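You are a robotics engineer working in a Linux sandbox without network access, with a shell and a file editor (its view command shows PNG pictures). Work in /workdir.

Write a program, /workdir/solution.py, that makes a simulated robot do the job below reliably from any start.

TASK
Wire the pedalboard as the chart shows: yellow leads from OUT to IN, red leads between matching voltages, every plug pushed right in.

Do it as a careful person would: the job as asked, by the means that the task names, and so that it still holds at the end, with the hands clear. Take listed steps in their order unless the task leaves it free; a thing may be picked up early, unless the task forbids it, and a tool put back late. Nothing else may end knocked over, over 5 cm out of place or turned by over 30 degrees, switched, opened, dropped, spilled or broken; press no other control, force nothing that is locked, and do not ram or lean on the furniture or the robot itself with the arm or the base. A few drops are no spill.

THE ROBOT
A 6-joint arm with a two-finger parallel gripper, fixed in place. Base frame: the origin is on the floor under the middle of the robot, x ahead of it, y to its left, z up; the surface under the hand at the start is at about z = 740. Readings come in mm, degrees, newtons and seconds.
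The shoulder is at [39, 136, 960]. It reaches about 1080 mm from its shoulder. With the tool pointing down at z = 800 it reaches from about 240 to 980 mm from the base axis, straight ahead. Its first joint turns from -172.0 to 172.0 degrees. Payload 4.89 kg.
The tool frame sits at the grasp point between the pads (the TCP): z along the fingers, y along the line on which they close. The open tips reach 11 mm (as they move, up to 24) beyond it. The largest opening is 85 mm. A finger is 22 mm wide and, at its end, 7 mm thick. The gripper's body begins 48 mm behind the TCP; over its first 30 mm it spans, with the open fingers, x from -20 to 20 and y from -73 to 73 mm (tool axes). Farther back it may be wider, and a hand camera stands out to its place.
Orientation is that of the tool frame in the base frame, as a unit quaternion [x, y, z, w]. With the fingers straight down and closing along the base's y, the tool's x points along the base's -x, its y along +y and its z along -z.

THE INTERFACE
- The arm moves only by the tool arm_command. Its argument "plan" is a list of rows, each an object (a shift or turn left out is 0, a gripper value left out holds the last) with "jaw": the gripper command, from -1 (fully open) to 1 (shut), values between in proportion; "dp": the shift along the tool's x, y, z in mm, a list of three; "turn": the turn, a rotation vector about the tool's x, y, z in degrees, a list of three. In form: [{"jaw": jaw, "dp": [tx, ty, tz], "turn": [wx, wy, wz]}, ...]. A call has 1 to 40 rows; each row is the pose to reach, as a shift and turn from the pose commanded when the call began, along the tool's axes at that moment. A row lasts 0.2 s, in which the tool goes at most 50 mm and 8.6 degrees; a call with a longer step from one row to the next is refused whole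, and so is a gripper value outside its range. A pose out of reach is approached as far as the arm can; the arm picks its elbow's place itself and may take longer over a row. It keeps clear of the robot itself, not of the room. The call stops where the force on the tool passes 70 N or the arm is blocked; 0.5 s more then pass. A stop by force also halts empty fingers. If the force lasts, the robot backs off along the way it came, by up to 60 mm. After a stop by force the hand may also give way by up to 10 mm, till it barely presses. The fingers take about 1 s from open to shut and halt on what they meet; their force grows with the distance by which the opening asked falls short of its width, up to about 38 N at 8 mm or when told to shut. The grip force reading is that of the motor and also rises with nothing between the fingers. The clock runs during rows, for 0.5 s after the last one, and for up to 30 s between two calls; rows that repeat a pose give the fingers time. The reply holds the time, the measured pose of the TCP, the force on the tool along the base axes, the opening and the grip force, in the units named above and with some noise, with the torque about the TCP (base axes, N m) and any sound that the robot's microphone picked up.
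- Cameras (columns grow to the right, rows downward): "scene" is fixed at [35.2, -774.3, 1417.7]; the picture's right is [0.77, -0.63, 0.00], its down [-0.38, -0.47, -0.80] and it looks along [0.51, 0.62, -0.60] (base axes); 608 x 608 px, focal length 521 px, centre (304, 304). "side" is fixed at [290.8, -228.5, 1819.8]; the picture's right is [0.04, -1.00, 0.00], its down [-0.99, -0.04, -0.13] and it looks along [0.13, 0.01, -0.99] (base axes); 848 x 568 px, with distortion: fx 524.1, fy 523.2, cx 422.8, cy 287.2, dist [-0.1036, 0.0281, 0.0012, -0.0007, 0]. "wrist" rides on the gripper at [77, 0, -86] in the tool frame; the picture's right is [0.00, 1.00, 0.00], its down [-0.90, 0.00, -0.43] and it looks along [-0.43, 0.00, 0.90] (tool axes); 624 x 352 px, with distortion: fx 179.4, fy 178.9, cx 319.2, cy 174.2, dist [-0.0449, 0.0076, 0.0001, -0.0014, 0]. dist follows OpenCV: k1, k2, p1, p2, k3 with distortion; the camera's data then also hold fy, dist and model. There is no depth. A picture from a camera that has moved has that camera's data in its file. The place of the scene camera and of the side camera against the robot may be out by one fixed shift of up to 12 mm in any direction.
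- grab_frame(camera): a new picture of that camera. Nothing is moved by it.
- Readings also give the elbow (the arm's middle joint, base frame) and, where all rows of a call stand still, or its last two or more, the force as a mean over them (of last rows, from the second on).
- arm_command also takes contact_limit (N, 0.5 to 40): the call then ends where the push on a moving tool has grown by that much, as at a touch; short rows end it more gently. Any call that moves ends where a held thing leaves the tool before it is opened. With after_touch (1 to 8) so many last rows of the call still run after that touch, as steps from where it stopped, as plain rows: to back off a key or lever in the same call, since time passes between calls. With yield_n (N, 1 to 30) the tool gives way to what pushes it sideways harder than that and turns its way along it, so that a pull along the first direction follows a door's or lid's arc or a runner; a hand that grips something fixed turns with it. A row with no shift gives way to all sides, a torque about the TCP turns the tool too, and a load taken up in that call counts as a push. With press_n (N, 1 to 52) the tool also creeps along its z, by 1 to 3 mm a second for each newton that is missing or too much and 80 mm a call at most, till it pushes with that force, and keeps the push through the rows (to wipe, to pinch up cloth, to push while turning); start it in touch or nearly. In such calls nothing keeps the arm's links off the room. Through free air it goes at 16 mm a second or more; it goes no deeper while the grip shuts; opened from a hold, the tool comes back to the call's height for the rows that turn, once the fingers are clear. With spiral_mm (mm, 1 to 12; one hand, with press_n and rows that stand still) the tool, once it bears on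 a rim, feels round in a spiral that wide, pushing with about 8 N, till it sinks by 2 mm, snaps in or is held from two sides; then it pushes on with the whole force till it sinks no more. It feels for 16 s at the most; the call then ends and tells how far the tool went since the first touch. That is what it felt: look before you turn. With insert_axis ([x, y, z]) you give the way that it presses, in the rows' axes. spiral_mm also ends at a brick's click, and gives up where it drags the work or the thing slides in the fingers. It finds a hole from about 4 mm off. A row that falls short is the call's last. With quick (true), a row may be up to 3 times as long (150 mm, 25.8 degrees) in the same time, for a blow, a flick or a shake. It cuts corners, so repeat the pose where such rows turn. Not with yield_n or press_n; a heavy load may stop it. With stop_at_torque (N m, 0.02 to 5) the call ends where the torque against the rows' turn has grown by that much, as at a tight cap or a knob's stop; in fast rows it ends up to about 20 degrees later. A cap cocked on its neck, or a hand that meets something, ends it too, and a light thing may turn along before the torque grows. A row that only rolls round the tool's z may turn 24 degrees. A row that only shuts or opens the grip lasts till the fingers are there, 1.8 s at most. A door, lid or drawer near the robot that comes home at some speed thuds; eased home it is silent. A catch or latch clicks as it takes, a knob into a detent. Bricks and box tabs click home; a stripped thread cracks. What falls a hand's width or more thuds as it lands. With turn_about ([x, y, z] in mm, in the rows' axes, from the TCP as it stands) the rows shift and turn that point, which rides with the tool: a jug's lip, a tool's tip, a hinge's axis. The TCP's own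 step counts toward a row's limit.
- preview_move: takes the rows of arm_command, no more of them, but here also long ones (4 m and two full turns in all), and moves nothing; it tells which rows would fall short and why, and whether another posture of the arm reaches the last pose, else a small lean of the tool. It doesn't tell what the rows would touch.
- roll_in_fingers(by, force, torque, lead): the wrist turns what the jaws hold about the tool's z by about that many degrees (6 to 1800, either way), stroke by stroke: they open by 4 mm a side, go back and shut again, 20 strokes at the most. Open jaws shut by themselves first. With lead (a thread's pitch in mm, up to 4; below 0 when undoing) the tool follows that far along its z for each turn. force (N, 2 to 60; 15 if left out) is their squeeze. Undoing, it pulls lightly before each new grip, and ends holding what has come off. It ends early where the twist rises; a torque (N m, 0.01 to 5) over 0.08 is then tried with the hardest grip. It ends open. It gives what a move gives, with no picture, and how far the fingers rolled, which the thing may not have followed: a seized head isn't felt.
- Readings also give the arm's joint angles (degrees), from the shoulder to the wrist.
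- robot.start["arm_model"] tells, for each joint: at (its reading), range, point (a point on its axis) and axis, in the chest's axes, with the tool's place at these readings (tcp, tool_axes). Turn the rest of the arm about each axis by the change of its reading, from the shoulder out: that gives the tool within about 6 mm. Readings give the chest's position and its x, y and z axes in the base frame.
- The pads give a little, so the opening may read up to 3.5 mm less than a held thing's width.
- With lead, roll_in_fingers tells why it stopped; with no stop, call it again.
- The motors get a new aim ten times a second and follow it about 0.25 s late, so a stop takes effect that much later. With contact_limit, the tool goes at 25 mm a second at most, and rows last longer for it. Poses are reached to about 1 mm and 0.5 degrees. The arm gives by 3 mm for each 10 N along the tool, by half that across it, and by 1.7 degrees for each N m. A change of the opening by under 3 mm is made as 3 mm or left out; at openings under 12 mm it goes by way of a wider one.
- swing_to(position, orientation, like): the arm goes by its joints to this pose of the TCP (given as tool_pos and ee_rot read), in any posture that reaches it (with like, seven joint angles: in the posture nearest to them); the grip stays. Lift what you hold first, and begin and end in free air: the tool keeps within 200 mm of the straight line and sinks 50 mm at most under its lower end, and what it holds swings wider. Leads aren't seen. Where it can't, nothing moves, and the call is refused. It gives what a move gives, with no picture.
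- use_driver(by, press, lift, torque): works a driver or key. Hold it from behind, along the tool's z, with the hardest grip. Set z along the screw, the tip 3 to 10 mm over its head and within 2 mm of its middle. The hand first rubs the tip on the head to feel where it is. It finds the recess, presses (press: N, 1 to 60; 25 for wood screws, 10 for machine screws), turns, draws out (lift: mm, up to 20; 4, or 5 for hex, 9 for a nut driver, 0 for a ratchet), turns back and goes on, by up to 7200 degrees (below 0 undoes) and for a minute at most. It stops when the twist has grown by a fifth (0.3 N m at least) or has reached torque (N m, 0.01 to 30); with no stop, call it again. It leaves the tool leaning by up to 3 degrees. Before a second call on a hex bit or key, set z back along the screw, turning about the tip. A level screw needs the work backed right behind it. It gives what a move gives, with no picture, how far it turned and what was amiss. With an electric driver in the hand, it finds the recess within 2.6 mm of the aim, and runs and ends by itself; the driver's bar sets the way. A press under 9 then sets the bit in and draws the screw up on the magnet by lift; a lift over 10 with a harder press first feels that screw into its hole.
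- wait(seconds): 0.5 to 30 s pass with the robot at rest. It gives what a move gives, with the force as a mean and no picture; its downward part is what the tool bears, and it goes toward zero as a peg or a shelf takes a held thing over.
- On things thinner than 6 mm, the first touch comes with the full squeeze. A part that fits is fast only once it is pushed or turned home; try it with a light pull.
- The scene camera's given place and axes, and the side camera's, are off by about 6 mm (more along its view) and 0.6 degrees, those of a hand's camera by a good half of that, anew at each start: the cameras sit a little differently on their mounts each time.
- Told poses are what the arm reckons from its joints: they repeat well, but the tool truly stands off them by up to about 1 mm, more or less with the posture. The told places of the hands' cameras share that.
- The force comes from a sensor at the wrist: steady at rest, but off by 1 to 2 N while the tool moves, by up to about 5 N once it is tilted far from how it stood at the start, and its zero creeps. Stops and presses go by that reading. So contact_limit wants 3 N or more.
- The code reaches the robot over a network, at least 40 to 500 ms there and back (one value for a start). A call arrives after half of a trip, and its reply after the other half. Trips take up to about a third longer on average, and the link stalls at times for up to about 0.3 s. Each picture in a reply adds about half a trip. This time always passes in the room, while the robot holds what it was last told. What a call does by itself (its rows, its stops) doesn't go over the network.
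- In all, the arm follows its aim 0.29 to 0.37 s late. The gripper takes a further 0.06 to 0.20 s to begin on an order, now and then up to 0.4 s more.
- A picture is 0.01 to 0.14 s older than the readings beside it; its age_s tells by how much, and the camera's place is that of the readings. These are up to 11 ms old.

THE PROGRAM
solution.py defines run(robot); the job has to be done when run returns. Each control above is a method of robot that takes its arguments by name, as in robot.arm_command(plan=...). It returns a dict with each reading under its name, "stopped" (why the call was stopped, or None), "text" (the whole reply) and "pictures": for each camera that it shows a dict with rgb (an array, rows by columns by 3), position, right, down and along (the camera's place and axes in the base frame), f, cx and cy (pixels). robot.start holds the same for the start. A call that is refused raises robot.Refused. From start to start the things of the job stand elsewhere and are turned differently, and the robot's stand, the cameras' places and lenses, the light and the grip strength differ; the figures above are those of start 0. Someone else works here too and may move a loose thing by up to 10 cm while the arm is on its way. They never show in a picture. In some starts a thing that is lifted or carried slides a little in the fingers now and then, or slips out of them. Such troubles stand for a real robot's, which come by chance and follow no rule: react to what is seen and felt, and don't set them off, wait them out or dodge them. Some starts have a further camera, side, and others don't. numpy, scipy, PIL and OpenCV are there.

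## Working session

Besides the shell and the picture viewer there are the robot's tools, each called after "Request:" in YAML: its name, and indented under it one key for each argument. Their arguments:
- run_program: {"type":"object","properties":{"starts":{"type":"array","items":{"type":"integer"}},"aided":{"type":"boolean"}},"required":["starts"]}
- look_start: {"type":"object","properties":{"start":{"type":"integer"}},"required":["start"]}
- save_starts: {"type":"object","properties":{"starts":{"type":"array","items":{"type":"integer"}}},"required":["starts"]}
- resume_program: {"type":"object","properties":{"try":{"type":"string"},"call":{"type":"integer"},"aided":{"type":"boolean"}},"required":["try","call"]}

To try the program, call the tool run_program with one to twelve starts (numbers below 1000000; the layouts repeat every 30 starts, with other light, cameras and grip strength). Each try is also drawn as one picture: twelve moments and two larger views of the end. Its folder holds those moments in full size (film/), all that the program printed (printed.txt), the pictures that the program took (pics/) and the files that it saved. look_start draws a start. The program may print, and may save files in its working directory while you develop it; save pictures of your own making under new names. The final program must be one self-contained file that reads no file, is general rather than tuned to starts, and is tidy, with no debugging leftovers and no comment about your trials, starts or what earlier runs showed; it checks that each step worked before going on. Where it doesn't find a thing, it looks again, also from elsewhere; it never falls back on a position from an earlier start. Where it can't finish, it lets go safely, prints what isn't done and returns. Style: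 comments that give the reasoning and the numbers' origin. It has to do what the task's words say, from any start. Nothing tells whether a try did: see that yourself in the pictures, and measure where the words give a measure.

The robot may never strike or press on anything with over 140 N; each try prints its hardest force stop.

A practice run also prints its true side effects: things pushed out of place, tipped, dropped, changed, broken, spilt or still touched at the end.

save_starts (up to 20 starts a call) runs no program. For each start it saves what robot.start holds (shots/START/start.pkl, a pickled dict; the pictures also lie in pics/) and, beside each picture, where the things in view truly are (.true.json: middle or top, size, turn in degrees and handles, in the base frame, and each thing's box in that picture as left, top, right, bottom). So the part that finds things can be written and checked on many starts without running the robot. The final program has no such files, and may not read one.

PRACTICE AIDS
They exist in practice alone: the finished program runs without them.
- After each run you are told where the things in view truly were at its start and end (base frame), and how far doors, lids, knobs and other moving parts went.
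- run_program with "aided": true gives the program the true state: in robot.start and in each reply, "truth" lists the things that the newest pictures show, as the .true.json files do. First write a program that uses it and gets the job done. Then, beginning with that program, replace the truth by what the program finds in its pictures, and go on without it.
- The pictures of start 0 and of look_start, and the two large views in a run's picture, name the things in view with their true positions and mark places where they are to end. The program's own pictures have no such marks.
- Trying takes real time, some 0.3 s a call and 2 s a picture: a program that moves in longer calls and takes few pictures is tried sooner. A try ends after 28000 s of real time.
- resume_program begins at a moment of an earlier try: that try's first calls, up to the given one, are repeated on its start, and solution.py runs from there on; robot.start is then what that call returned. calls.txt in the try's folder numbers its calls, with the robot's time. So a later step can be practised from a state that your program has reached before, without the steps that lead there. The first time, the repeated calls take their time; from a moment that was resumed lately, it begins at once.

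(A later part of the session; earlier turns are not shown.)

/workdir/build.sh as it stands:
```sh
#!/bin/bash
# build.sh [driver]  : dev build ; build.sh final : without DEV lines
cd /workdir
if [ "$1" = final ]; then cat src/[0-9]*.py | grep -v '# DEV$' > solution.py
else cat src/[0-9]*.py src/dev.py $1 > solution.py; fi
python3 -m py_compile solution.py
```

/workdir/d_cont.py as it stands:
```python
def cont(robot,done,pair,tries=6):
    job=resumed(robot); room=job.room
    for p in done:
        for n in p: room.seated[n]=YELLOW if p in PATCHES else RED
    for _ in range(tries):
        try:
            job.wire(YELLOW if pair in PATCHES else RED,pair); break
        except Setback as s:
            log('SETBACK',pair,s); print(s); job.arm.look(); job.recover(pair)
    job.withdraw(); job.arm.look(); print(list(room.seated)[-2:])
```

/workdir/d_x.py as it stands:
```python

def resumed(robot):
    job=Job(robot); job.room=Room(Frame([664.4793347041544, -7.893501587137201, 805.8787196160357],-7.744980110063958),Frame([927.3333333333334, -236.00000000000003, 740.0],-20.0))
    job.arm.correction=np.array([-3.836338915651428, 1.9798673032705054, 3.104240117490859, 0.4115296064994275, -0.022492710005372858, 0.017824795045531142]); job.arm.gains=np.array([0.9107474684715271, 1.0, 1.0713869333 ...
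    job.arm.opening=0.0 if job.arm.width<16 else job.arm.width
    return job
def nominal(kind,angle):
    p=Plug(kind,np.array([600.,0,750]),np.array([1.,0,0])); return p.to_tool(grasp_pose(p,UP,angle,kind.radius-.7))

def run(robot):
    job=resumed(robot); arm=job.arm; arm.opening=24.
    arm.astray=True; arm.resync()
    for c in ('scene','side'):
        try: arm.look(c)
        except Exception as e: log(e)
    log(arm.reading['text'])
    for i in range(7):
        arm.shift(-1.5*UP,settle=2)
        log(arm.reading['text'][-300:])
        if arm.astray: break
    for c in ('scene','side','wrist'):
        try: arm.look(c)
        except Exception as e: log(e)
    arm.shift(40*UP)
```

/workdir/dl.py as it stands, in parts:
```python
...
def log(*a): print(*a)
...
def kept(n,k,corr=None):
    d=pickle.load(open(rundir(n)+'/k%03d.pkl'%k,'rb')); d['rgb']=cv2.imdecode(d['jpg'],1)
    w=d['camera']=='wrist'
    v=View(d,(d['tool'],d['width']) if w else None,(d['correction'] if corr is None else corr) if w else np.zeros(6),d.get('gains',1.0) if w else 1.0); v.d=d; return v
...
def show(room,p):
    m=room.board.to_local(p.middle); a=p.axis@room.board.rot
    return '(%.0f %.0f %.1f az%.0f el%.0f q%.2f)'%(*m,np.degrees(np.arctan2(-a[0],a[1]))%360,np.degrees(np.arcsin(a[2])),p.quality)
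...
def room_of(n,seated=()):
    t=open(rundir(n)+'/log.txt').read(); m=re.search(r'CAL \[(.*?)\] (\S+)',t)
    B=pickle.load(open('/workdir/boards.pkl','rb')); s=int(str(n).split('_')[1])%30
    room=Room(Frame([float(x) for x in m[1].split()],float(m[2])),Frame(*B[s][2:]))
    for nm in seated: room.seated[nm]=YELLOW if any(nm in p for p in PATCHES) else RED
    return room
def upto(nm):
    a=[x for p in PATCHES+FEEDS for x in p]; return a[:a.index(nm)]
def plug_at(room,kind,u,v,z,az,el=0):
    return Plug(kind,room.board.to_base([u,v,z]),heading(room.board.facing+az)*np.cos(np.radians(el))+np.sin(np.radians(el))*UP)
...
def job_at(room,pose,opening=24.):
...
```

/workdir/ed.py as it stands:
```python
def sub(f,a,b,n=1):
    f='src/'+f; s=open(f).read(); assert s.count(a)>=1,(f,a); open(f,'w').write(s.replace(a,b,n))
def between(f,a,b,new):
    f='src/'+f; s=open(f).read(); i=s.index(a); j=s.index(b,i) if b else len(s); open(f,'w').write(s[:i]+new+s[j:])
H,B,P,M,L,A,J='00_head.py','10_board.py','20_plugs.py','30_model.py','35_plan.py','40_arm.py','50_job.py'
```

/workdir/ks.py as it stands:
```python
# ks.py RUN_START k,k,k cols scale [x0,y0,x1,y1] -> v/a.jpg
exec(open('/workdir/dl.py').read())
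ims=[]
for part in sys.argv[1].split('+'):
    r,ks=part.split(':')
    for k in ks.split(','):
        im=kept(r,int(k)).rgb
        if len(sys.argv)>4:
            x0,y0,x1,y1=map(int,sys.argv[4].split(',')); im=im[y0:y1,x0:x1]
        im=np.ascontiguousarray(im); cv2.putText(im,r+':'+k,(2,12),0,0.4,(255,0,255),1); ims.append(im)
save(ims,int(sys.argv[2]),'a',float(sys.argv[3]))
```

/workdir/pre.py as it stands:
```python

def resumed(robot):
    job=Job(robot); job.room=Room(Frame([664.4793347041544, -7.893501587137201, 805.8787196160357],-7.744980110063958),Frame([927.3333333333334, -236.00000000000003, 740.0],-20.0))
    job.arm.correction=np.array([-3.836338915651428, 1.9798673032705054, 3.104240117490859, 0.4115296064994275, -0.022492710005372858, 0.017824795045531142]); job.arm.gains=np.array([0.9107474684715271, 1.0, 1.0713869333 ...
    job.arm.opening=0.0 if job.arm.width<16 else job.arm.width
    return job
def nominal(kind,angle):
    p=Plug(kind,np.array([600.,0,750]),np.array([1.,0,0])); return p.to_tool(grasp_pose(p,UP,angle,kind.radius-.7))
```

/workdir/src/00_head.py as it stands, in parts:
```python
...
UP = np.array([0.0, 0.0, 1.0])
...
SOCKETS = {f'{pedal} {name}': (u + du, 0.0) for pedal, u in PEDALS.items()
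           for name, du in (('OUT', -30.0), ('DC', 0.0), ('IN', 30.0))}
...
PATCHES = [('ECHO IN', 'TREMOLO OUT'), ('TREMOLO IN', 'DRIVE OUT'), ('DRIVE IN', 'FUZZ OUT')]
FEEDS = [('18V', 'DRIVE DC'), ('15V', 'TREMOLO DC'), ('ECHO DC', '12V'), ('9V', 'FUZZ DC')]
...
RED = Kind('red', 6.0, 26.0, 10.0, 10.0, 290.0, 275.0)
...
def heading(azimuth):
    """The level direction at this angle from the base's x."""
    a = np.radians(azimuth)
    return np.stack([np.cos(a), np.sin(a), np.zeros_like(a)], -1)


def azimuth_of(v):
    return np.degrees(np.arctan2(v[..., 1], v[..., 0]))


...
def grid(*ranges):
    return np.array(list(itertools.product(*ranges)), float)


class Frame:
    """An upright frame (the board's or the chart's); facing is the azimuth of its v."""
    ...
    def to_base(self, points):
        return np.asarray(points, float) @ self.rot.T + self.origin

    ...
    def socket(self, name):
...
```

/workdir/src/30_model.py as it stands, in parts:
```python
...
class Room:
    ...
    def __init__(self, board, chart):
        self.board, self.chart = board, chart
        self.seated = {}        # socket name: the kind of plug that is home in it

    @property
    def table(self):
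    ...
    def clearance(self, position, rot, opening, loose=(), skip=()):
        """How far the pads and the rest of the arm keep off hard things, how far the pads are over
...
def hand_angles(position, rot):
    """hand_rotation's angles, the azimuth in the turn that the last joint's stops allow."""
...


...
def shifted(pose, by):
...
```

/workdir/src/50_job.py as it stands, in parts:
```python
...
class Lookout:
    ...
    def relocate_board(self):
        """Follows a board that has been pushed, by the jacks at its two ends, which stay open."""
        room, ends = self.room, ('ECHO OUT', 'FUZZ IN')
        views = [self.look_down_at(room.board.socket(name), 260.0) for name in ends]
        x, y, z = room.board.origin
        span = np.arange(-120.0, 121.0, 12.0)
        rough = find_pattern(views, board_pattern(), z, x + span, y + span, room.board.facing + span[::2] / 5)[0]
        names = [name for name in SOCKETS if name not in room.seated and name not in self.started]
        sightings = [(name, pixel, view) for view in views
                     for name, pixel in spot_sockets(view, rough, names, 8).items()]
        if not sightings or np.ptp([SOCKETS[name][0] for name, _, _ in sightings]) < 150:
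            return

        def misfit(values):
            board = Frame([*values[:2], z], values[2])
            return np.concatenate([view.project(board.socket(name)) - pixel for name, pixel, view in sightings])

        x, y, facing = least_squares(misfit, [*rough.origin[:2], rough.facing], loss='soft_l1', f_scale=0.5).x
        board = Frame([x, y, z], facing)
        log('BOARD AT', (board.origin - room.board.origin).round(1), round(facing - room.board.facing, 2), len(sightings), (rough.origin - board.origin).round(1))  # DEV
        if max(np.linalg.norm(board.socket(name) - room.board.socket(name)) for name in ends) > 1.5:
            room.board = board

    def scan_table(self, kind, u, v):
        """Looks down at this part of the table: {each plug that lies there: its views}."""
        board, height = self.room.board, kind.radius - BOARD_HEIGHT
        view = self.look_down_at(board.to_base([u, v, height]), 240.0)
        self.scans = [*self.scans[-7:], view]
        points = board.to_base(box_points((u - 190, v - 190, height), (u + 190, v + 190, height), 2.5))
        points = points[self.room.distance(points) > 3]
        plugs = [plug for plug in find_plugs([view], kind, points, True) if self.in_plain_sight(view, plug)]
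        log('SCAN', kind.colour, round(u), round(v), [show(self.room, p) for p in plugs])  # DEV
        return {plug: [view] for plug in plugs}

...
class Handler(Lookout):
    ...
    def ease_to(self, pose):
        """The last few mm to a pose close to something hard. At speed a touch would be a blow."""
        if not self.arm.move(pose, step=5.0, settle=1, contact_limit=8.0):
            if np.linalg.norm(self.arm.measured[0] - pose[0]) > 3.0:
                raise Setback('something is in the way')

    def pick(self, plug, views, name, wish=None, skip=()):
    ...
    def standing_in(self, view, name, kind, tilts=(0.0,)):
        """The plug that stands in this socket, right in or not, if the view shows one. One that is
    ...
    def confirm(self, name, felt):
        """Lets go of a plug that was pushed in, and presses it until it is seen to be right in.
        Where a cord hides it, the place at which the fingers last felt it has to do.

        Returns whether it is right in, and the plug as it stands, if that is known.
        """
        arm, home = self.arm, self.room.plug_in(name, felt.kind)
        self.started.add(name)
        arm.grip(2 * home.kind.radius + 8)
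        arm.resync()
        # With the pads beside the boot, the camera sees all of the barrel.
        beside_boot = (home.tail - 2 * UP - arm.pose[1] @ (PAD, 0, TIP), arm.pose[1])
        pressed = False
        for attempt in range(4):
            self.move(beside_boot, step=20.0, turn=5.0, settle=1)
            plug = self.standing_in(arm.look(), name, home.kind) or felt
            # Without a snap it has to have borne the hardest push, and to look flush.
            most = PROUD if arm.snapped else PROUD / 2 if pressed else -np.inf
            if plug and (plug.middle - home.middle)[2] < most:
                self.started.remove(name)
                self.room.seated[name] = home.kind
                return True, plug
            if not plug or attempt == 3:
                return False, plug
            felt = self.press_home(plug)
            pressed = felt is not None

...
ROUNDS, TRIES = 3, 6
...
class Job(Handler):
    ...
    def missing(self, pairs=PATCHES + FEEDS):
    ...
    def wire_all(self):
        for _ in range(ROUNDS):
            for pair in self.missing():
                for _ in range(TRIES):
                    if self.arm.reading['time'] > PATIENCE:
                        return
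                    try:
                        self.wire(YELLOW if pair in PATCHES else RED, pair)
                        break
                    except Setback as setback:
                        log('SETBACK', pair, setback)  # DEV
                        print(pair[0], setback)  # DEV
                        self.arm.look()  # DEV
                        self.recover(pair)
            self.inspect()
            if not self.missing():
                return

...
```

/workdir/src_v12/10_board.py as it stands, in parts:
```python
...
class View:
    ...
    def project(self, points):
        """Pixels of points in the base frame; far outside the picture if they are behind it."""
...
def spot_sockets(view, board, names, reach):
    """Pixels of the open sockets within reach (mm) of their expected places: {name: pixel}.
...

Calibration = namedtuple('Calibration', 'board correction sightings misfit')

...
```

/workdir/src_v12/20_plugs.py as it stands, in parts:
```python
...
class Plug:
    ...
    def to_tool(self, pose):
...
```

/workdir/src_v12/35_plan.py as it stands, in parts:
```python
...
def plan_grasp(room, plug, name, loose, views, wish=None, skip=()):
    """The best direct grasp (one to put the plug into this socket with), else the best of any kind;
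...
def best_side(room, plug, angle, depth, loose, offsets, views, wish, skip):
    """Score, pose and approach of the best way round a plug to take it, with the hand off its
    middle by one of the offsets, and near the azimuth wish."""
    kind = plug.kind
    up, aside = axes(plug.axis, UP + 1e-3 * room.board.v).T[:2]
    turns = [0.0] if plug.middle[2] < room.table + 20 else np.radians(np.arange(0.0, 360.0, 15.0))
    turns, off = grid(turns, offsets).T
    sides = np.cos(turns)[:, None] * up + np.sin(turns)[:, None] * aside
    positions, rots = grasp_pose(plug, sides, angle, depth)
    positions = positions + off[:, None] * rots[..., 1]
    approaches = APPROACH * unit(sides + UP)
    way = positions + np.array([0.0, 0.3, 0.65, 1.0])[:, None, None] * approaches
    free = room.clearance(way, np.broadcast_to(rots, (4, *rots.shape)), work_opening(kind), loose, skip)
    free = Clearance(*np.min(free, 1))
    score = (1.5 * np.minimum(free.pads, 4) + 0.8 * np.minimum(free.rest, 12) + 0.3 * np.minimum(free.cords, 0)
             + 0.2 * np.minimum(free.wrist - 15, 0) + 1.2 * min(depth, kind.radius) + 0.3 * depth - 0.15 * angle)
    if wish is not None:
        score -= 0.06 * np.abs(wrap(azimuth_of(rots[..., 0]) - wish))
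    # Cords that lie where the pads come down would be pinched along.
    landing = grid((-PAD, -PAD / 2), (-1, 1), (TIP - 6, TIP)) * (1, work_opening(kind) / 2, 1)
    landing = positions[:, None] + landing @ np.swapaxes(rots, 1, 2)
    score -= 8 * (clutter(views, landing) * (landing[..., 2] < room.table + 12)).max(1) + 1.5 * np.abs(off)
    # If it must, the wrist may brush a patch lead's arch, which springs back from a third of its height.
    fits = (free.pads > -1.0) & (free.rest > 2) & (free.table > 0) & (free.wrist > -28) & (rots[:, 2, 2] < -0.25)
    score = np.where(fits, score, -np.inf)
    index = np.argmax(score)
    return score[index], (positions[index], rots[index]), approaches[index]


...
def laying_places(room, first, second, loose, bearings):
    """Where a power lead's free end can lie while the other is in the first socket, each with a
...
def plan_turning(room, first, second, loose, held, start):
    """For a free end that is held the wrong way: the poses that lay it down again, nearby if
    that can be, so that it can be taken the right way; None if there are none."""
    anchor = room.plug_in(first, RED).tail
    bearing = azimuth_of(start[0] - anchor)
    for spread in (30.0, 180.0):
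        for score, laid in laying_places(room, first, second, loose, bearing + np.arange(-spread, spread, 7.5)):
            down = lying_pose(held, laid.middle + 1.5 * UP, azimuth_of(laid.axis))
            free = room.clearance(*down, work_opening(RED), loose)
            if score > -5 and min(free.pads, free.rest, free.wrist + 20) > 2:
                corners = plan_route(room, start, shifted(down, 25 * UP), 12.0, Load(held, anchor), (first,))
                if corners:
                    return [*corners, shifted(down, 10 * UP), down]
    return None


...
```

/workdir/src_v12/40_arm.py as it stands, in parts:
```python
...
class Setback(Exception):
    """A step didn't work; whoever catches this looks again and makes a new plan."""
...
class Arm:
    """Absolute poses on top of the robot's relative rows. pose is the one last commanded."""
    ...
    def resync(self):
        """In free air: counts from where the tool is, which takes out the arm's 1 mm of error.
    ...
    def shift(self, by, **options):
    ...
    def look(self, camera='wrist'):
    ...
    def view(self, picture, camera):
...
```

```bash
cd /workdir && cat > e2.py <<'E'
from ed import *
between(J,"        sightings = [(name, pixel, view) for view in views\n","    def scan_table",'''        # The colours alone place it up to 10 mm off. Where sockets say no better, it has stayed.
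        guesses = [room.board, *(Frame(rough.origin + by, rough.facing) for by in grid((0, -8, 8), (0, -8, 8), (0,)))]
        board, agreeing = max((follow_board(views, guess, names) for guess in guesses), key=lambda fit: fit[1])
        log('BOARD AT', (board.origin - room.board.origin).round(1), round(board.facing - room.board.facing, 2), agreeing, (rough.origin - board.origin).round(1))  # DEV
        if agreeing >= 2 and max(np.linalg.norm(board.socket(name) - room.board.socket(name)) for name in ends) > 1.5:
            room.board = board

''')
sub(B,"Calibration = namedtuple(",'''def follow_board(views, guess, names):
    """The board's pose by these open sockets, from a guess that is less than 8 mm off, and how many
    sightings agree with it. Only sockets that are far apart tell how it is turned."""
    sightings = [(name, pixel, view) for view in views
                 for name, pixel in spot_sockets(view, guess, names, 8).items()]
    if not sightings or np.ptp([SOCKETS[name][0] for name, _, _ in sightings]) < 150:
        return guess, 0

    def frame(values):
        return Frame([*values[:2], guess.origin[2]], values[2])

    def misfit(values):
        return np.concatenate([view.project(frame(values).socket(name)) - pixel for name, pixel, view in sightings])

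    fit = least_squares(misfit, [*guess.origin[:2], guess.facing], loss='soft_l1', f_scale=0.5)
    return frame(fit.x), np.sum(np.linalg.norm(fit.fun.reshape(-1, 2), axis=1) < 1.2)


Calibration = namedtuple(''')
E
python3 e2.py; cat > t56.py <<'E'
from dl import *
for d in sorted(glob.glob('runs/04[25]_*')+glob.glob('runs/038_*')):
    L=open(d+'/log.txt').read().split('\n'); n=d[6:8]+'_'+d.split('start')[1]
    for i,l in enumerate(L):
        if l.startswith('BOARD AT'):
            ks=[int(x.split()[0][1:]) for x in L[:i] if re.match(r'   k\d+ wrist',x)][-2:]
            pair=re.findall(r"'([^']*)'",[x for x in L[:i] if x.startswith('SETBACK')][-1])[0]
            room=room_of(n,upto(pair)); j=job_at(room,None); j.started=set(); V=[kept(n,k) for k in ks]
            j.look_down_at=lambda *a,V=V:V.pop(0)
            print(n,ks,l[9:].split('[')[1].replace('  ',' '),end=' => '); j.relocate_board()
E
python3 t56.py 2>&1 | cut -c1-150
```

```text
38_1231 [59, 60]  0.3 -0.3 0. ] 0.14 20  => BOARD AT [ 0.2 -0.2  0. ] 0.12 16 [ 3.8 -5.2  0. ]
38_1231 [77, 78] -0.1 -0.3 0. ] 0.04 19  => BOARD AT [-0.1 -0.3  0. ] 0.06 15 [ 4.1 -5.1  0. ]
38_1231 [95, 96]  0.2 -0.3 0. ] 0.06 20  => BOARD AT [ 0.1 -0.2  0. ] 0.09 16 [ 3.9 -5.2  0. ]
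38_1231 [113, 114]  0.1 -0.  0. ] 0.06 19  => BOARD AT [ 0.1 -0.   0. ] 0.09 15 [ 3.9 -4.   0. ]
38_1235 [90, 91] 0.5 0.3 0. ] -0.15 6  => BOARD AT [0.4 0.1 0. ] -0.08 5 [3.6 6.5 0. ]
38_1237 [22, 23] 0.2 0.6 0. ] -0.06 23  => BOARD AT [0.1 0.6 0. ] -0.04 24 [3.9 6.1 0. ]
38_1256 [58, 59] -0.2 0.2 0. ] 0.04 7  => BOARD AT [-0.2  0.   0. ] 0.01 10 [5.5 5.3 0. ]
38_1256 [62, 63]  0.3 -0.5 0. ] -0.01 8  => BOARD AT [ 0.1 -0.   0. ] -0.04 11 [ 5.2 -6.6  0. ]
38_1256 [66, 67] 0.3 0.4 0. ] -0.15 12  => BOARD AT [0.3 0.1 0. ] -0.08 13 [5.  6.5 0. ]
38_1256 [70, 71] 0.1 0.1 0. ] -0.08 12  => BOARD AT [0.1 0.  0. ] -0.03 12 [2.6 5.3 0. ]
38_1256 [74, 75]  7.3 -9.9 0. ] -1.72 3  => BOARD AT [0.2 0.2 0. ] -0.03 10 [ 5.1 -6.8  0. ]
38_1256 [78, 79] -7.4 10.2 0. ] 1.55 11  => BOARD AT [-0.   0.4  0. ] -0.14 12 [ 5.4 -7.   0. ]
42_1265 [87, 88] 0.3 0. 0. ] 0.12 6  => BOARD AT [0.2 0.4 0. ] 0.0 5 [ 3.8 -3.   0. ]
42_1265 [91, 92]  0.2 -0.1 0. ] -0.13 8  => BOARD AT [ 0.1 -0.2  0. ] -0.18 7 [3.9 5.6 0. ]
42_1265 [95, 96]  0.1 -0.1 0. ] 0.05 8  => BOARD AT [ 0.2 -0.3  0. ] -0.01 8 [3.8 5.6 0. ]
42_1265 [99, 100]  0.2 -0.1 0. ] -0.11 8  => BOARD AT [ 0.  -0.2  0. ] -0.14 7 [4.  5.6 0. ]
42_1265 [103, 104]  0. -0.4 0. ] 0.05 8  => BOARD AT [ 0.  -0.5  0. ] -0.0 8 [4.  5.9 0. ]
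42_1265 [107, 108]  0.4 -0.2 0. ] -0.13 8  => BOARD AT [ 0.2 -0.5  0. ] -0.1 7 [3.8 5.8 0. ]
42_1281 [110, 111] 0.5 0. 0. ] 0.11 3  => BOARD AT [0.9 0.4 0. ] 0.04 4 [ 1.7 -1.7  0. ]
45_1295 [108, 109]  0.4 -0.  0. ] -0.08 5  => BOARD AT [ 0.3 -0.   0. ] -0.13 5 [3.7 6.7 0. ]
45_1295 [114, 115]  0.1 -0.6 0. ] -0.11 5  => BOARD AT [ 0.2 -0.2  0. ] -0.14 4 [ 2.4 -7.8  0. ]
45_1295 [120, 121]  0.2 -1.1 0. ] -0.05 6  => BOARD AT [ 0.3 -0.4  0. ] -0.14 4 [ 2.4 -7.6  0. ]
45_1295 [126, 127]  -1. -15.  0.] 0.17 2  => BOARD AT [ 0.3 -0.4  0. ] -0.14 4 [ 2.4 -9.   0. ]
45_1295 [138, 139]  1.4 13.6 0. ] -0.22 5  => BOARD AT [ 0.1 -0.4  0. ] -0.21 4 [ 3.9 -7.6  0. ]
45_1295 [157, 158] -0.4 1.1 0. ] -0.11 4  => BOARD AT [ 0.1 -0.1  0. ] -0.19 4 [ 2.6 -7.9  0. ]
45_1295 [169, 170] 0.1 0.2 0. ] -0.0 5  => BOARD AT [ 0.3 -0.1  0. ] -0.2 4 [ 2.4 -7.9  0. ]
45_1295 [175, 176] -0.1 1.  0. ] -0.07 4  => BOARD AT [ 0.4 -0.2  0. ] -0.15 4 [ 3.6 -6.5  0. ]
45_1295 [201, 202] -0.1 0.7 0. ] -0.1 4  => BOARD AT [ 0.4 -0.2  0. ] -0.16 4 [ 2.2 -7.8  0. ]
45_1295 [207, 208] -0.1 0.9 0. ] -0.12 4  => BOARD AT [ 0.4 -0.3  0. ] -0.18 4 [ 2.3 -6.4  0. ]
45_1295 [213, 214] -0.2 0.9 0. ] -0.11 4  => BOARD AT [ 0.3 -0.3  0. ] -0.18 4 [ 3.7 -6.4  0. ]
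45_1295 [219, 220] -0.3 1.  0. ] -0.11 4  => BOARD AT [ 0.1 -0.2  0. ] -0.19 4 [ 2.5 -7.8  0. ]
45_1295 [225, 226] -0.3 0.8 0. ] -0.13 4  => BOARD AT [ 0.2 -0.4  0. ] -0.19 4 [ 2.4 -7.6  0. ]
45_1297 [28, 29]  0.4 -1.  0. ] -0.03 18  => BOARD AT [ 0.4 -0.8  0. ] -0.11 23 [ 4.9 -7.2  0. ]
45_1309 [78, 79] -0. -0.3 0. ] -0.05 10  => BOARD AT [-0.3 -0.1  0. ] 0.06 9 [ 3.  -6.5  0. ]
45_1309 [153, 154] 0.3 0.1 0. ] -0.09 2  => BOARD AT [-0.1  0.1  0. ] -0.1 5 [4.1 2.5 0. ]
45_1309 [169, 170]  0.6 -0.3 0. ] -0.15 2  => BOARD AT [-0.2  0.5  0. ] -0.26 4 [ 5.6 -0.5  0. ]
```

```bash
cd /workdir && cat > e3.py <<'E'
from ed import *
# grasps that were blocked are not tried again
sub(M,"""        self.seated = {}        # socket name: the kind of plug that is home in it
""","""        self.seated = {}        # socket name: the kind of plug that is home in it
        self.barred = []        # poses short of which the hand has met something unforeseen
""")
sub(L,"""    score = np.where(fits, score, -np.inf)
    index = np.argmax(score)
""","""    for position, rot in room.barred:
        turned = np.degrees(Rotation.from_matrix(rot.T @ rots).magnitude())
        fits &= (np.linalg.norm(positions - position, axis=1) > 12) | (turned > 14)
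    score = np.where(fits, score, -np.inf)
    index = np.argmax(score)
""")
sub(J,"""> 3.0:
                raise Setback('something is in the way')""","""> 3.0:
                self.room.barred.append(pose)
                raise Setback('something is in the way')""")
sub(J,"""        for _ in range(ROUNDS):
            for pair in self.missing():
""","""        for _ in range(ROUNDS):
            self.room.barred.clear()
            for pair in self.missing():
""")
# turning
sub(L,"""    bearing = azimuth_of(start[0] - anchor)
    for spread in (30.0, 180.0):
        for score, laid in laying_places(room, first, second, loose, bearing + np.arange(-spread, spread, 7.5)):
""","""    bearing = azimuth_of(start[0] - anchor)
    # If it lay about as its cord turns it, it would come to lie the same way again in that place.
    least = 15.0 * (held.to_base(start).axis @ heading(bearing) > 0.9)
    for spread in (30.0 + least, 180.0):
        swings = np.arange(-spread, spread, 7.5)
        for score, laid in laying_places(room, first, second, loose, bearing + swings[np.abs(swings) >= least]):
""")
# felt
sub(J,"""        Where a cord hides it, the place at which the fingers last felt it has to do.
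""","""        Where a cord hides it, the place at which the fingers last felt it has to do. A cord in front
        of it can also make it look higher than it is, so after a press the lower of the two counts.
""")
sub(J,"""            plug = self.standing_in(arm.look(), name, home.kind) or felt
            # Without a snap it has to have borne the hardest push, and to look flush.
""","""            plug = self.standing_in(arm.look(), name, home.kind) or felt
            if pressed and felt.middle[2] < plug.middle[2]:
                plug = felt
            # Without a snap it has to have borne the hardest push, and to be flush.
""")
E
python3 e3.py; cat > t57.py <<'E'
from dl import *
rng=np.random.default_rng(1)
for n,ks,pair in (('38_1231',(59,60),'DRIVE IN'),('38_1256',(74,75),'18V'),('42_1281',(110,111),'FUZZ DC'),('45_1295',(126,127),'9V'),('45_1309',(153,154),'FUZZ DC'),('45_1309',(169,170),'FUZZ DC'),('42_1265',(95,96),'ECHO DC')):
  for t in range(4):
    room=room_of(n,upto(pair)); true=room.board
    if n=='45_1309': room.seated['FUZZ DC']=RED
    d=rng.normal(size=3)*(4,4,1) if t<1 else rng.normal(size=3)*(30,30,6)
    room.board=Frame(true.origin+(*d[:2],0),true.facing+d[2])
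    j=job_at(room,None); j.started=set(); V=[kept(n,k) for k in ks]; j.look_down_at=lambda *a,V=V:V.pop(0)
    log=lambda *a:None; j.relocate_board(); print(n,d.round(),(room.board.origin-true.origin).round(1),round(room.board.facing-true.facing,2))
# 1295 with the corrected plate
room=room_of('45_1295',upto('9V'))
other=plug_at(room,RED,-211,156,-59.5,317); me=plug_at(room,RED,-204,130.5,-59.5,335)
for k in range(3):
  for p,o in ((me,other),(other,me)):
    g=plan_grasp(room,p,'9V',[o],[])
    print(show(room,p),g and (round(g.score,1),g.direct,hand_angles(*g.pose).round(),np.round(room.clearance(*g.pose,24.,[o]),1)))
    if g: room.barred.append(g.pose)
room=room_of('45_1309',upto('DRIVE DC')); p=plug_at(room,RED,-182,295,-59.5,9); g=plan_grasp(room,p,'DRIVE DC',[],[])
held=p.to_tool(g.pose); w=plan_turning(room,'18V','DRIVE DC',[],held,shifted(g.pose,30*UP)); print(show(room,held.to_base(w[-1])))
E
python3 t57.py
```

```text
BOARD AT [-1.2 -3.4  0. ] -0.15 16 [ 3.8 -4.6  0. ]
38_1231 [1. 3. 0.] [ 0.2 -0.1  0. ] 0.18
BOARD AT [ 39.3 -27.4   0. ] -2.52 16 [ 3.4 -4.6  0. ]
38_1231 [-39.  27.   3.] [ 0.2 -0.3  0. ] 0.16
BOARD AT [ 16.3 -17.7   0. ] -2.03 16 [ 3.7 -5.   0. ]
38_1231 [-16.  17.   2.] [ 0.2 -0.3  0. ] 0.16
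BOARD AT [-8.6 -1.1  0. ] -3.12 16 [ 3.3 -4.2  0. ]
38_1231 [9. 1. 3.] [ 0.2 -0.3  0. ] 0.16
BOARD AT [3.2 0.8 0. ] 0.41 11 [ 4.8 -7.5  0. ]
38_1256 [-3. -1. -0.] [0.3 0.1 0. ] -0.08
BOARD AT [-17.8  -1.    0. ] 1.72 10 [ 4.4 -8.3  0. ]
38_1256 [18.  1. -2.] [0.2 0.2 0. ] -0.03
BOARD AT [23.7  7.9  0. ] -0.08 10 [ 5.7 -7.9  0. ]
38_1256 [-23.  -8.   0.] [0.2 0.2 0. ] -0.03
BOARD AT [  8.5 -38.7   0. ] -6.07 10 [ 4.9 -8.   0. ]
38_1256 [-8. 39.  6.] [0.2 0.2 0. ] -0.03
BOARD AT [11.8  7.8  0. ] 0.18 3 [2.9 0.2 0. ]
42_1281 [-11.  -8.  -0.] [0.9 0.2 0. ] 0.01
BOARD AT [13.1 -6.4  0. ] -1.15 3 [ 2.9 -1.6  0. ]
42_1281 [-13.   6.   1.] [0.5 0.  0. ] 0.15
BOARD AT [-63.1  33.4   0. ] 2.41 3 [ 3.1 -1.4  0. ]
42_1281 [ 64. -33.  -2.] [0.5 0.  0. ] 0.15
BOARD AT [-60.3 -19.2   0. ] -3.97 3 [ 1.7 -0.8  0. ]
42_1281 [61. 19.  4.] [0.9 0.2 0. ] 0.01
BOARD AT [2.2 6.  0. ] -0.31 4 [ 1.8 -7.4  0. ]
45_1295 [-2. -7.  0.] [ 0.2 -0.6  0. ] -0.14
BOARD AT [-3.1 36.1  0. ] 3.97 4 [ 3.1 -6.7  0. ]
45_1295 [  3. -37.  -4.] [ 0.1 -0.8  0. ] -0.13
BOARD AT [ 2.3 27.6  0. ] 0.46 4 [ 3.  -6.3  0. ]
45_1295 [ -2. -28.  -1.] [ 0.1 -0.8  0. ] -0.13
BOARD AT [-2.7 -1.6  0. ] 2.9 4 [ 2.7 -6.4  0. ]
45_1295 [ 3.  1. -3.] [ 0.2 -0.6  0. ] -0.14
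BOARD AT [-2.6 -3.1  0. ] -0.29 2 [4.  1.8 0. ]
45_1309 [2. 4. 0.] [-0.3  0.5  0. ] 0.03
BOARD AT [ 24.3 -21.5   0. ] 3.04 2 [3.7 2.8 0. ]
45_1309 [-25.  22.  -3.] [-0.3  0.5  0. ] 0.03
BOARD AT [-26.6  32.6   0. ] -5.46 2 [4. 2. 0.]
45_1309 [ 26. -32.   5.] [-0.3  0.5  0. ] 0.03
BOARD AT [ 0.3 37.9  0. ] 1.91 2 [3.7 2.1 0. ]
45_1309 [ -1. -37.  -2.] [-0.3  0.5  0. ] 0.03
BOARD AT [-0.5 -1.   0. ] 1.05 2 [ 4.5 -0.3  0. ]
45_1309 [ 0.  1. -1.] [-0.3  0.1  0. ] 0.07
BOARD AT [33.7 -6.3  0. ] 2.63 2 [4.9 2.3 0. ]
45_1309 [-33.   6.  -3.] [ 0.5 -0.3  0. ] -0.17
BOARD AT [ -6.6 -23.1   0. ] 9.73 2 [ 3.9 -0.9  0. ]
45_1309 [  7.  23. -10.] [ 0.5 -0.3  0. ] -0.16
BOARD AT [ -7.1 -37.    0. ] 1.62 2 [4.4 3.7 0. ]
45_1309 [ 8. 37. -2.] [ 0.5 -0.3  0. ] -0.17
BOARD AT [ 3.4 -3.3  0. ] -0.26 8 [3.3 5.9 0. ]
42_1265 [-3.  3.  0.] [ 0.1 -0.3  0. ] -0.01
BOARD AT [-26.8  10.2   0. ] 8.91 8 [4.1 5.8 0. ]
42_1265 [ 27. -10.  -9.] [ 0.1 -0.1  0. ] 0.02
BOARD AT [ 3.4 13.3  0. ] -4.63 8 [3.3 5.4 0. ]
42_1265 [ -3. -13.   5.] [ 0.1 -0.1  0. ] 0.02
BOARD AT [-5.7 48.7  0. ] 7.17 8 [ 1.7 -7.3  0. ]
42_1265 [  6. -49.  -7.] [ 0.1 -0.3  0. ] -0.0
(-204 131 -59.5 az335 el0 q1.00) (np.float64(1.1), False, array([147.,  18.,   0.]), array([ 0.7, 19.3,  2. , 51.8, 90.9]))
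(-211 156 -59.5 az317 el0 q1.00) (np.float64(-1.2), True, array([309.,  42.,  -0.]), array([-1. , 10.9,  2.5, 81.8,  2.7]))
(-204 131 -59.5 az335 el0 q1.00) (np.float64(-0.8), False, array([147.,  -0.,   0.]), array([-0.6, 11.8,  1.1, 51.2, 44.6]))
(-211 156 -59.5 az317 el0 q1.00) None
(-204 131 -59.5 az335 el0 q1.00) (np.float64(-2.9), False, array([327.,  18.,  -0.]), array([-0.2, 12. ,  3.3, 54.1, -3.4]))
(-211 156 -59.5 az317 el0 q1.00) None
(-238 266 -58.0 az38 el-0 q1.00)
```

```bash
cd /workdir && cat > d_body.py <<'E'
def run(robot):
    r=Arm(robot); r.opening=24.; r.astray=True; r.resync(); r.shift(45*UP); robot.start=r.reading
    cont(robot,PATCHES+FEEDS[:3],FEEDS[3])
E
cat pre.py d_cont.py d_body.py > d_x.py; ./build.sh d_x.py
```

```text
(no output)
```

Request:
resume_program:
  try: "045_start1295"
  call: 467

```text
start 1295: the program ran to its end; ended at 1087 s after 98 calls; force stops 0; side effects: none; picture: runs/047_start1295/film.png
truly, at the start (base frame, mm): yellow patch lead middle [620.0, -406.0, 744.0]; yellow patch plug middle [576.0, -335.0, 747.0], turned 37.0 degrees; yellow patch plug middle [616.0, -323.0, 747.0], turned -180.0 degrees; yellow patch lead middle [674.0, -384.0, 744.0]; yellow patch plug middle [665.0, -302.0, 747.0], turned 11.0 degrees; yellow patch plug middle [707.0, -308.0, 747.0], turned 154.0 degrees; yellow patch lead middle [803.0, -422.0, 744.0]; yellow patch plug middle [766.0, -347.0, 747.0], turned 31.0 degrees; yellow patch plug middle [808.0, -339.0, 747.0], turned 174.0 degrees; red power lead middle [584.0, 359.0, 742.0]; red power plug middle [551.0, 268.0, 746.0], turned 5.0 degrees; red power plug middle [593.0, 263.0, 746.0], turned 159.0 degrees; red power lead middle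 [650.0, 381.0, 742.0]; red power plug middle [635.0, 286.0, 746.0], turned 15.0 degrees; red power plug middle [677.0, 288.0, 746.0], turned 170.0 degrees; red power lead middle [878.0, 286.0, 744.0]
truly, at the end (base frame, mm): yellow patch lead middle [690.0, 91.0, 889.0]; yellow patch plug middle [685.0, 69.0, 811.0], turned -1.0 degrees; yellow patch plug middle [693.0, 114.0, 811.0], turned -3.0 degrees; yellow patch lead middle [674.0, -12.0, 891.0]; yellow patch plug middle [666.0, -35.0, 811.0], turned -4.0 degrees; yellow patch plug middle [674.0, 10.0, 811.0], turned -5.0 degrees; yellow patch lead middle [653.0, -118.0, 891.0]; yellow patch plug middle [648.0, -139.0, 811.0], turned -17.0 degrees; yellow patch plug middle [656.0, -94.0, 811.0], turned -21.0 degrees; red power lead middle [688.0, 45.0, 846.0]; red power plug middle [741.0, -55.0, 819.0], turned -116.0 degrees; red power plug middle [698.0, 143.0, 819.0], turned -24.0 degrees; red power lead middle [747.0, 64.0, 842.0]; red power plug middle [680.0, 40.0, 820.0], turned 141.0 degrees; red power plug middle [752.0, 4.0, 819.0], turned -102.0 degrees; red power lead middle [684.0, -94.0, 848.0]
something is in the way
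['9V', 'FUZZ DC']
```

```bash
cd /workdir && cut -c1-210 runs/047_start1295/log.txt | head -120
```

```text
   t879 (8.7/0.0) 3r  p [810.1, 185.1, 773.7] F [-0.1, 1.4, 1.4] w 23.7 e0.2/0.18 
RESYNC [-0.1  0.1  0.1]
   t880 (3.3/0.0) 1r  p [810.1, 184.8, 818.8] F [0.1, 1.5, 1.4] w 23.7 e0.3/0.15 
   t882 (2.7/0.5) 8r  p [614.5, 366.9, 883.0] F [0.6, 0.8, 0.3] w 23.7 e0.2/0.27 
   k001 wrist
SCAN red -340 -40 []
   t885 (2.3/0.5) 5r  p [783.3, 344.1, 882.6] F [-0.1, 1.0, 0.1] w 23.7 e0.6/0.27 
   k002 wrist
SCAN red -340 130 ['(-204 131 -59.5 az335 el0 q1.02)', '(-210 158 -59.5 az316 el0 q1.01)']
   t888 (2.5/0.6) 9r  p [819.3, 184.8, 822.9] F [-0.5, 0.8, -1.4] w 23.7 e1.2/0.26 
   k003 wrist
FIT 2 (-204 130 -59.8 az336 el1 q0.88)
   t892 (4.4/0.6) 12r  p [809.7, 186.1, 812.8] F [0.5, 1.4, 1.4] w 23.7 e0.5/0.20 
   k004 wrist
FIT 3 (-204 130 -60.1 az336 el-1 q0.90)
GRASP -4.0 [328.  18.  -0.] 72.0 False 
   t894 (4.3/0.6) 5r  p [815.9, 176.9, 813.2] F [0.6, 1.7, 0.1] w 23.7 e0.9/0.30 
   t895 (2.0/0.0) 2r  p [814.8, 177.4, 783.8] F [0.3, 1.6, 0.9] w 23.7 e0.5/0.30 
   t897 (4.2/0.0) 4r {'contact_limit': 8.0} p [814.7, 177.3, 768.7] F [0.5, 1.5, 1.1] w 23.7 e0.5/0.30 
   t898 (5.7/0.0) 2r  p [814.6, 177.4, 768.7] F [0.2, 1.7, 1.1] w 11.7 e0.6/0.30 
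   t907 (34.0/3.4) 23r  p [717.8, 424.6, 1044.4] F [0.0, 1.3, 0.1] w 11.7 e1.0/0.18 
   t912 (8.5/0.0) 18r  p [789.6, 369.1, 796.6] F [2.2, 1.2, 3.5] w 11.7 e1.6/0.24 
   t913 (2.8/0.0) 7r {'contact_limit': 8.0} p [795.3, 365.0, 789.5] F [0.5, 0.8, 0.1] w 11.7 e0.0/0.00 ["stopped in row 4: the force on the tool changed by as much as was asked; the commanded pose now lies on t
SETBACK ('9V', 'FUZZ DC') something is in the way
   k005 wrist
   t917 (7.2/3.0) 3r  p [795.7, 365.0, 790.2] F [0.5, 0.4, 0.3] w 11.7 e0.8/0.11 
RESYNC [0.4 0.  0.7]
   t923 (8.4/0.5) 21r  p [680.7, 488.5, 1045.9] F [0.2, 1.4, 0.0] w 11.7 e1.4/0.38 
   t927 (7.3/0.0) 18r  p [751.7, 434.4, 796.0] F [0.1, 1.5, 0.8] w 11.7 e1.0/0.38 
   t929 (3.1/0.0) 7r {'contact_limit': 8.0} p [762.5, 426.5, 777.8] F [1.2, 1.0, 1.6] w 0.0 e0.0/0.00 ["stopped in row 7: the force on the tool changed by as much as was asked; the commanded pose now lies on th
   t931 (1.6/0.0) 2r  p [762.4, 426.7, 777.6] F [1.0, 1.1, 0.7] w 26.1 e0.3/0.11 
   t934 (1.3/0.0) 3r {'contact_limit': 7.0} p [756.3, 431.5, 831.3] F [-0.1, 1.3, 0.3] w 26.1 e0.5/0.00 
   t935 (0.6/0.0) 3r  p [756.4, 431.5, 831.4] F [0.1, 1.4, 0.4] w 26.1 e0.5/0.11 
RESYNC [-0.1  0.4 -0.2]
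   t937 (1.5/0.4) 7r  p [643.2, 224.9, 962.8] F [0.8, 2.1, 0.2] w 26.1 e0.5/0.31 
   k006 wrist
   t941 (2.8/0.4) 14r  p [592.8, -148.0, 962.4] F [0.7, 0.8, 0.7] w 26.1 e0.2/0.14 
   k007 wrist
BOARD AT [ 6.9 -5.2  0. ] -2.28 4 [3.8 7.9 0. ]
   t946 (3.7/0.8) 18r  p [803.7, 225.4, 882.7] F [-0.4, 1.6, 0.0] w 22.8 e0.9/0.14 
   k008 wrist
SCAN red -220 142 []
   t949 (2.3/0.4) 6r  p [645.3, 374.1, 883.4] F [1.1, 1.1, 0.1] w 22.8 e0.5/0.14 
   k009 wrist
SCAN red -340 -40 ['(-446 18 -59.5 az337 el0 q0.93)']
   t951 (2.2/0.5) 5r  p [812.7, 344.6, 882.2] F [-0.1, 1.2, 0.3] w 22.8 e0.9/0.14 
   k010 wrist
SCAN red -340 130 []
   t954 (2.3/0.5) 7r  p [720.1, 422.8, 807.1] F [0.1, 0.9, 0.0] w 22.8 e0.4/0.28 
   k011 wrist
FIT 2 (-446 18 -60.5 az337 el4 q0.99)
   t957 (2.6/0.6) 9r  p [753.7, 431.7, 809.8] F [-0.5, 1.8, 0.5] w 22.8 e0.7/0.34 
   k012 wrist
FIT 3 (-446 18 -60.3 az337 el4 q0.99)
GRASP 18.1 [327.  54.  -0.] 36.0 True 
   t958 (1.3/0.1) 2r  p [753.7, 431.4, 779.1] F [-0.3, 1.5, 1.2] w 22.8 e0.1/0.30 
   t960 (0.7/0.0) 4r {'contact_limit': 8.0} p [753.9, 431.4, 763.6] F [0.0, 1.8, 1.3] w 22.8 e0.6/0.30 
   t961 (1.2/0.0) 2r  p [754.0, 431.3, 763.8] F [-0.2, 1.6, 1.3] w 12.0 e0.5/0.36 
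LAY (-39 279 -59.5 az33 el0 q1.00)
   t972 (17.9/2.2) 40r  p [998.2, -5.1, 1041.7] F [0.2, 0.7, -0.9] w 12.0 e0.7/0.37 
   t973 (2.0/0.0) 2r  p [998.2, -4.9, 1041.6] F [0.0, 0.7, -1.1] w 12.0 e0.6/0.37 
   t978 (10.9/0.0) 23r  p [727.3, -132.1, 849.2] F [-0.0, 1.0, -1.6] w 12.0 e0.8/0.37 
   k013 wrist
HOLD -0.875 
   t980 (4.4/0.0) 3r  p [726.8, -131.8, 842.2] F [-3.1, 2.1, 1.7] w 12.0 e1.1/0.57 
   t981 (2.7/0.0) 2r  p [726.8, -131.9, 840.8] F [-5.0, 1.2, 5.5] w 12.0 e3.2/0.68 
PROBE 0 0 1.4 [-0.7  0.1 -2.7] [-5.   0.2  7.1]
   t982 (2.8/0.0) 3r  p [726.5, -132.0, 838.6] F [-3.5, 2.9, 11.7] w 12.0 e5.8/0.67 
PUSH 2.2 [-3.5  1.9 13.2] False
   t984 (3.1/0.0) 3r  p [726.3, -132.0, 837.7] F [-4.1, 1.4, 15.9] w 12.0 e7.5/0.70 
PUSH 3.1 [-4.1  0.4 17.4] False
   t985 (2.6/0.0) 2r  p [726.2, -131.6, 837.9] F [-1.3, -0.5, 3.6] w 12.0 e1.7/0.21 
   k014 wrist
HOLD -0.125 
   t987 (3.2/0.0) 2r  p [726.2, -131.6, 837.9] F [-0.5, 0.4, -1.4] w 20.4 e1.7/0.24 
   t988 (2.5/0.0) 3r  p [730.1, -119.6, 864.1] F [-0.4, 0.7, -1.7] w 20.4 e1.8/0.24 
   k015 wrist
STANDING 9V 0 -3.625 -0.3 0.89 
   t990 (6.3/0.0) 6r  p [731.5, -113.8, 863.1] F [-0.4, 0.5, -0.7] w 20.4 e1.4/0.28 
   t992 (5.0/0.0) 2r  p [731.7, -113.8, 863.4] F [0.3, 0.6, -0.1] w 7.5 e1.1/0.27 
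PRESS 7.5 0.0
   t993 (4.7/0.0) 3r  p [731.8, -114.0, 863.4] F [-1.3, 1.7, 8.4] w 7.5 e2.9/0.27 
PUSH 0.0 [-0.9  1.2  9.1] False
   t994 (5.1/0.0) 3r  p [732.2, -114.3, 863.0] F [-2.3, 1.2, 16.7] w 7.5 e6.6/0.33 
PUSH 0.4 [-1.9  0.7 17.5] False
   t996 (5.1/0.0) 3r  p [731.8, -114.1, 859.2] F [-0.9, 1.9, 17.3] w 7.5 e6.7/0.48 ['heard: snap']
PUSH 4.2 [-0.6  1.4 18. ] True
   t997 (4.4/0.0) 2r  p [731.9, -113.9, 859.2] F [2.3, -0.6, 3.2] w 7.5 e0.7/0.48 
FELT 1.3
   t998 (3.6/0.0) 2r  p [731.8, -113.9, 859.2] F [0.0, 0.7, -0.8] w 20.1 e0.6/0.57 
   t1000 (3.2/0.0) 5r  p [730.3, -119.8, 864.5] F [-0.7, 0.7, -1.6] w 20.1 e1.3/0.31 
   k016 wrist
STANDING 9V 0 0.125 -1.0 0.74 
   t1006 (4.9/0.0) 7r {'contact_limit': 7.0} p [807.0, -83.7, 930.0] F [-0.4, 0.2, -1.5] w 20.1 e2.0/0.31 
   t1008 (1.5/0.3) 2r {'contact_limit': 12.0} p [832.1, -57.5, 919.3] F [-0.4, 0.6, -1.1] w 20.1 e0.5/0.20 
   t1011 (1.1/0.0) 8r  p [920.9, 33.0, 882.9] F [-0.1, 1.4, 0.4] w 20.1 e0.3/0.08 
   k017 wrist
SCAN red -39 279 ['(-56 249 -59.5 az29 el0 q0.98)']
   t1016 (3.8/0.6) 22r  p [922.7, 12.6, 915.8] F [-0.1, 1.1, 1.0] w 24.0 e0.2/0.26 
   t1019 (1.2/0.0) 9r  p [923.5, 8.7, 822.1] F [0.1, 2.0, 1.2] w 24.0 e0.5/0.24 
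   k018 wrist
FIT 2 (-56 249 -60.6 az29 el0 q1.02)
   t1024 (4.1/0.6) 16r  p [915.9, -4.2, 812.4] F [0.0, 0.9, -0.9] w 24.0 e0.7/0.30 
   k019 wrist
FIT 3 (-56 249 -60.8 az29 el0 q1.03)
GRASP -0.9 [19. 32.  0.] 58.0 True 
   t1025 (4.5/0.2) 2r  p [914.6, -4.5, 781.8] F [-0.6, 0.8, 0.0] w 24.0 e1.1/0.34 
   t1027 (3.8/0.0) 5r {'contact_limit': 8.0} p [914.7, -4.3, 767.4] F [-0.3, 1.0, 0.0] w 24.0 e0.9/0.24 
   t1028 (4.1/0.0) 2r  p [914.7, -4.3, 767.4] F [-0.4, 0.9, -0.0] w 12.0 e0.9/0.24 
   t1032 (8.8/0.0) 4r {'contact_limit': 7.0} p [901.5, -12.4, 827.0] F [0.3, 0.8, -0.9] w 12.0 e1.4/0.24 
   t1045 (33.7/0.0) 16r {'contact_limit': 7.0} p [731.5, -114.5, 1060.5] F [0.1, 1.0, -0.8] w 12.0 e0.8/0.26 
   t1050 (11.1/0.0) 21r {'contact_limit': 7.0} p [731.4, -114.3, 1060.7] F [0.7, 1.0, -1.0] w 12.0 e0.9/0.16 
   t1050 (2.1/0.0) 2r {'contact_limit': 7.0} p [731.3, -115.0, 1061.3] F [0.2, 1.1, -0.8] w 12.0 e0.5/0.21 
   t1055 (9.9/0.0) 5r {'contact_limit': 7.0} p [744.0, -157.0, 981.1] F [0.1, 0.9, 0.0] w 12.0 e0.5/0.12 
   t1061 (13.5/0.0) 7r {'contact_limit': 7.0} p [622.9, -174.7, 945.3] F [-0.4, 1.1, -0.5] w 12.0 e0.9/0.35 
   t1065 (12.0/0.0) 5r {'contact_limit': 7.0} p [622.7, -174.4, 845.6] F [0.0, 0.4, -0.9] w 12.0 e1.3/0.35 
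   t1067 (2.3/0.0) 3r  p [622.7, -174.4, 845.8] F [-0.2, 0.4, -0.7] w 12.0 e1.4/0.48 
   k020 wrist
HOLD -0.125 
   t1068 (4.9/0.0) 3r  p [623.5, -174.8, 838.4] F [-1.8, 4.2, 3.4] w 12.0 e0.3/0.26 
```

```bash
cd /workdir && python3 ks.py 47_1295:4,5,9,12 2 1.4; ls runs/047_start1295/film
```

```text
(986, 1748, 3)
00_876s.png
01_876s.png
02_923s.png
03_923s.png
04_972s.png
05_972s.png
06_1024s.png
07_1024s.png
08_1080s.png
09_1080s.png
10_1087s.png
11_1087s.png
```

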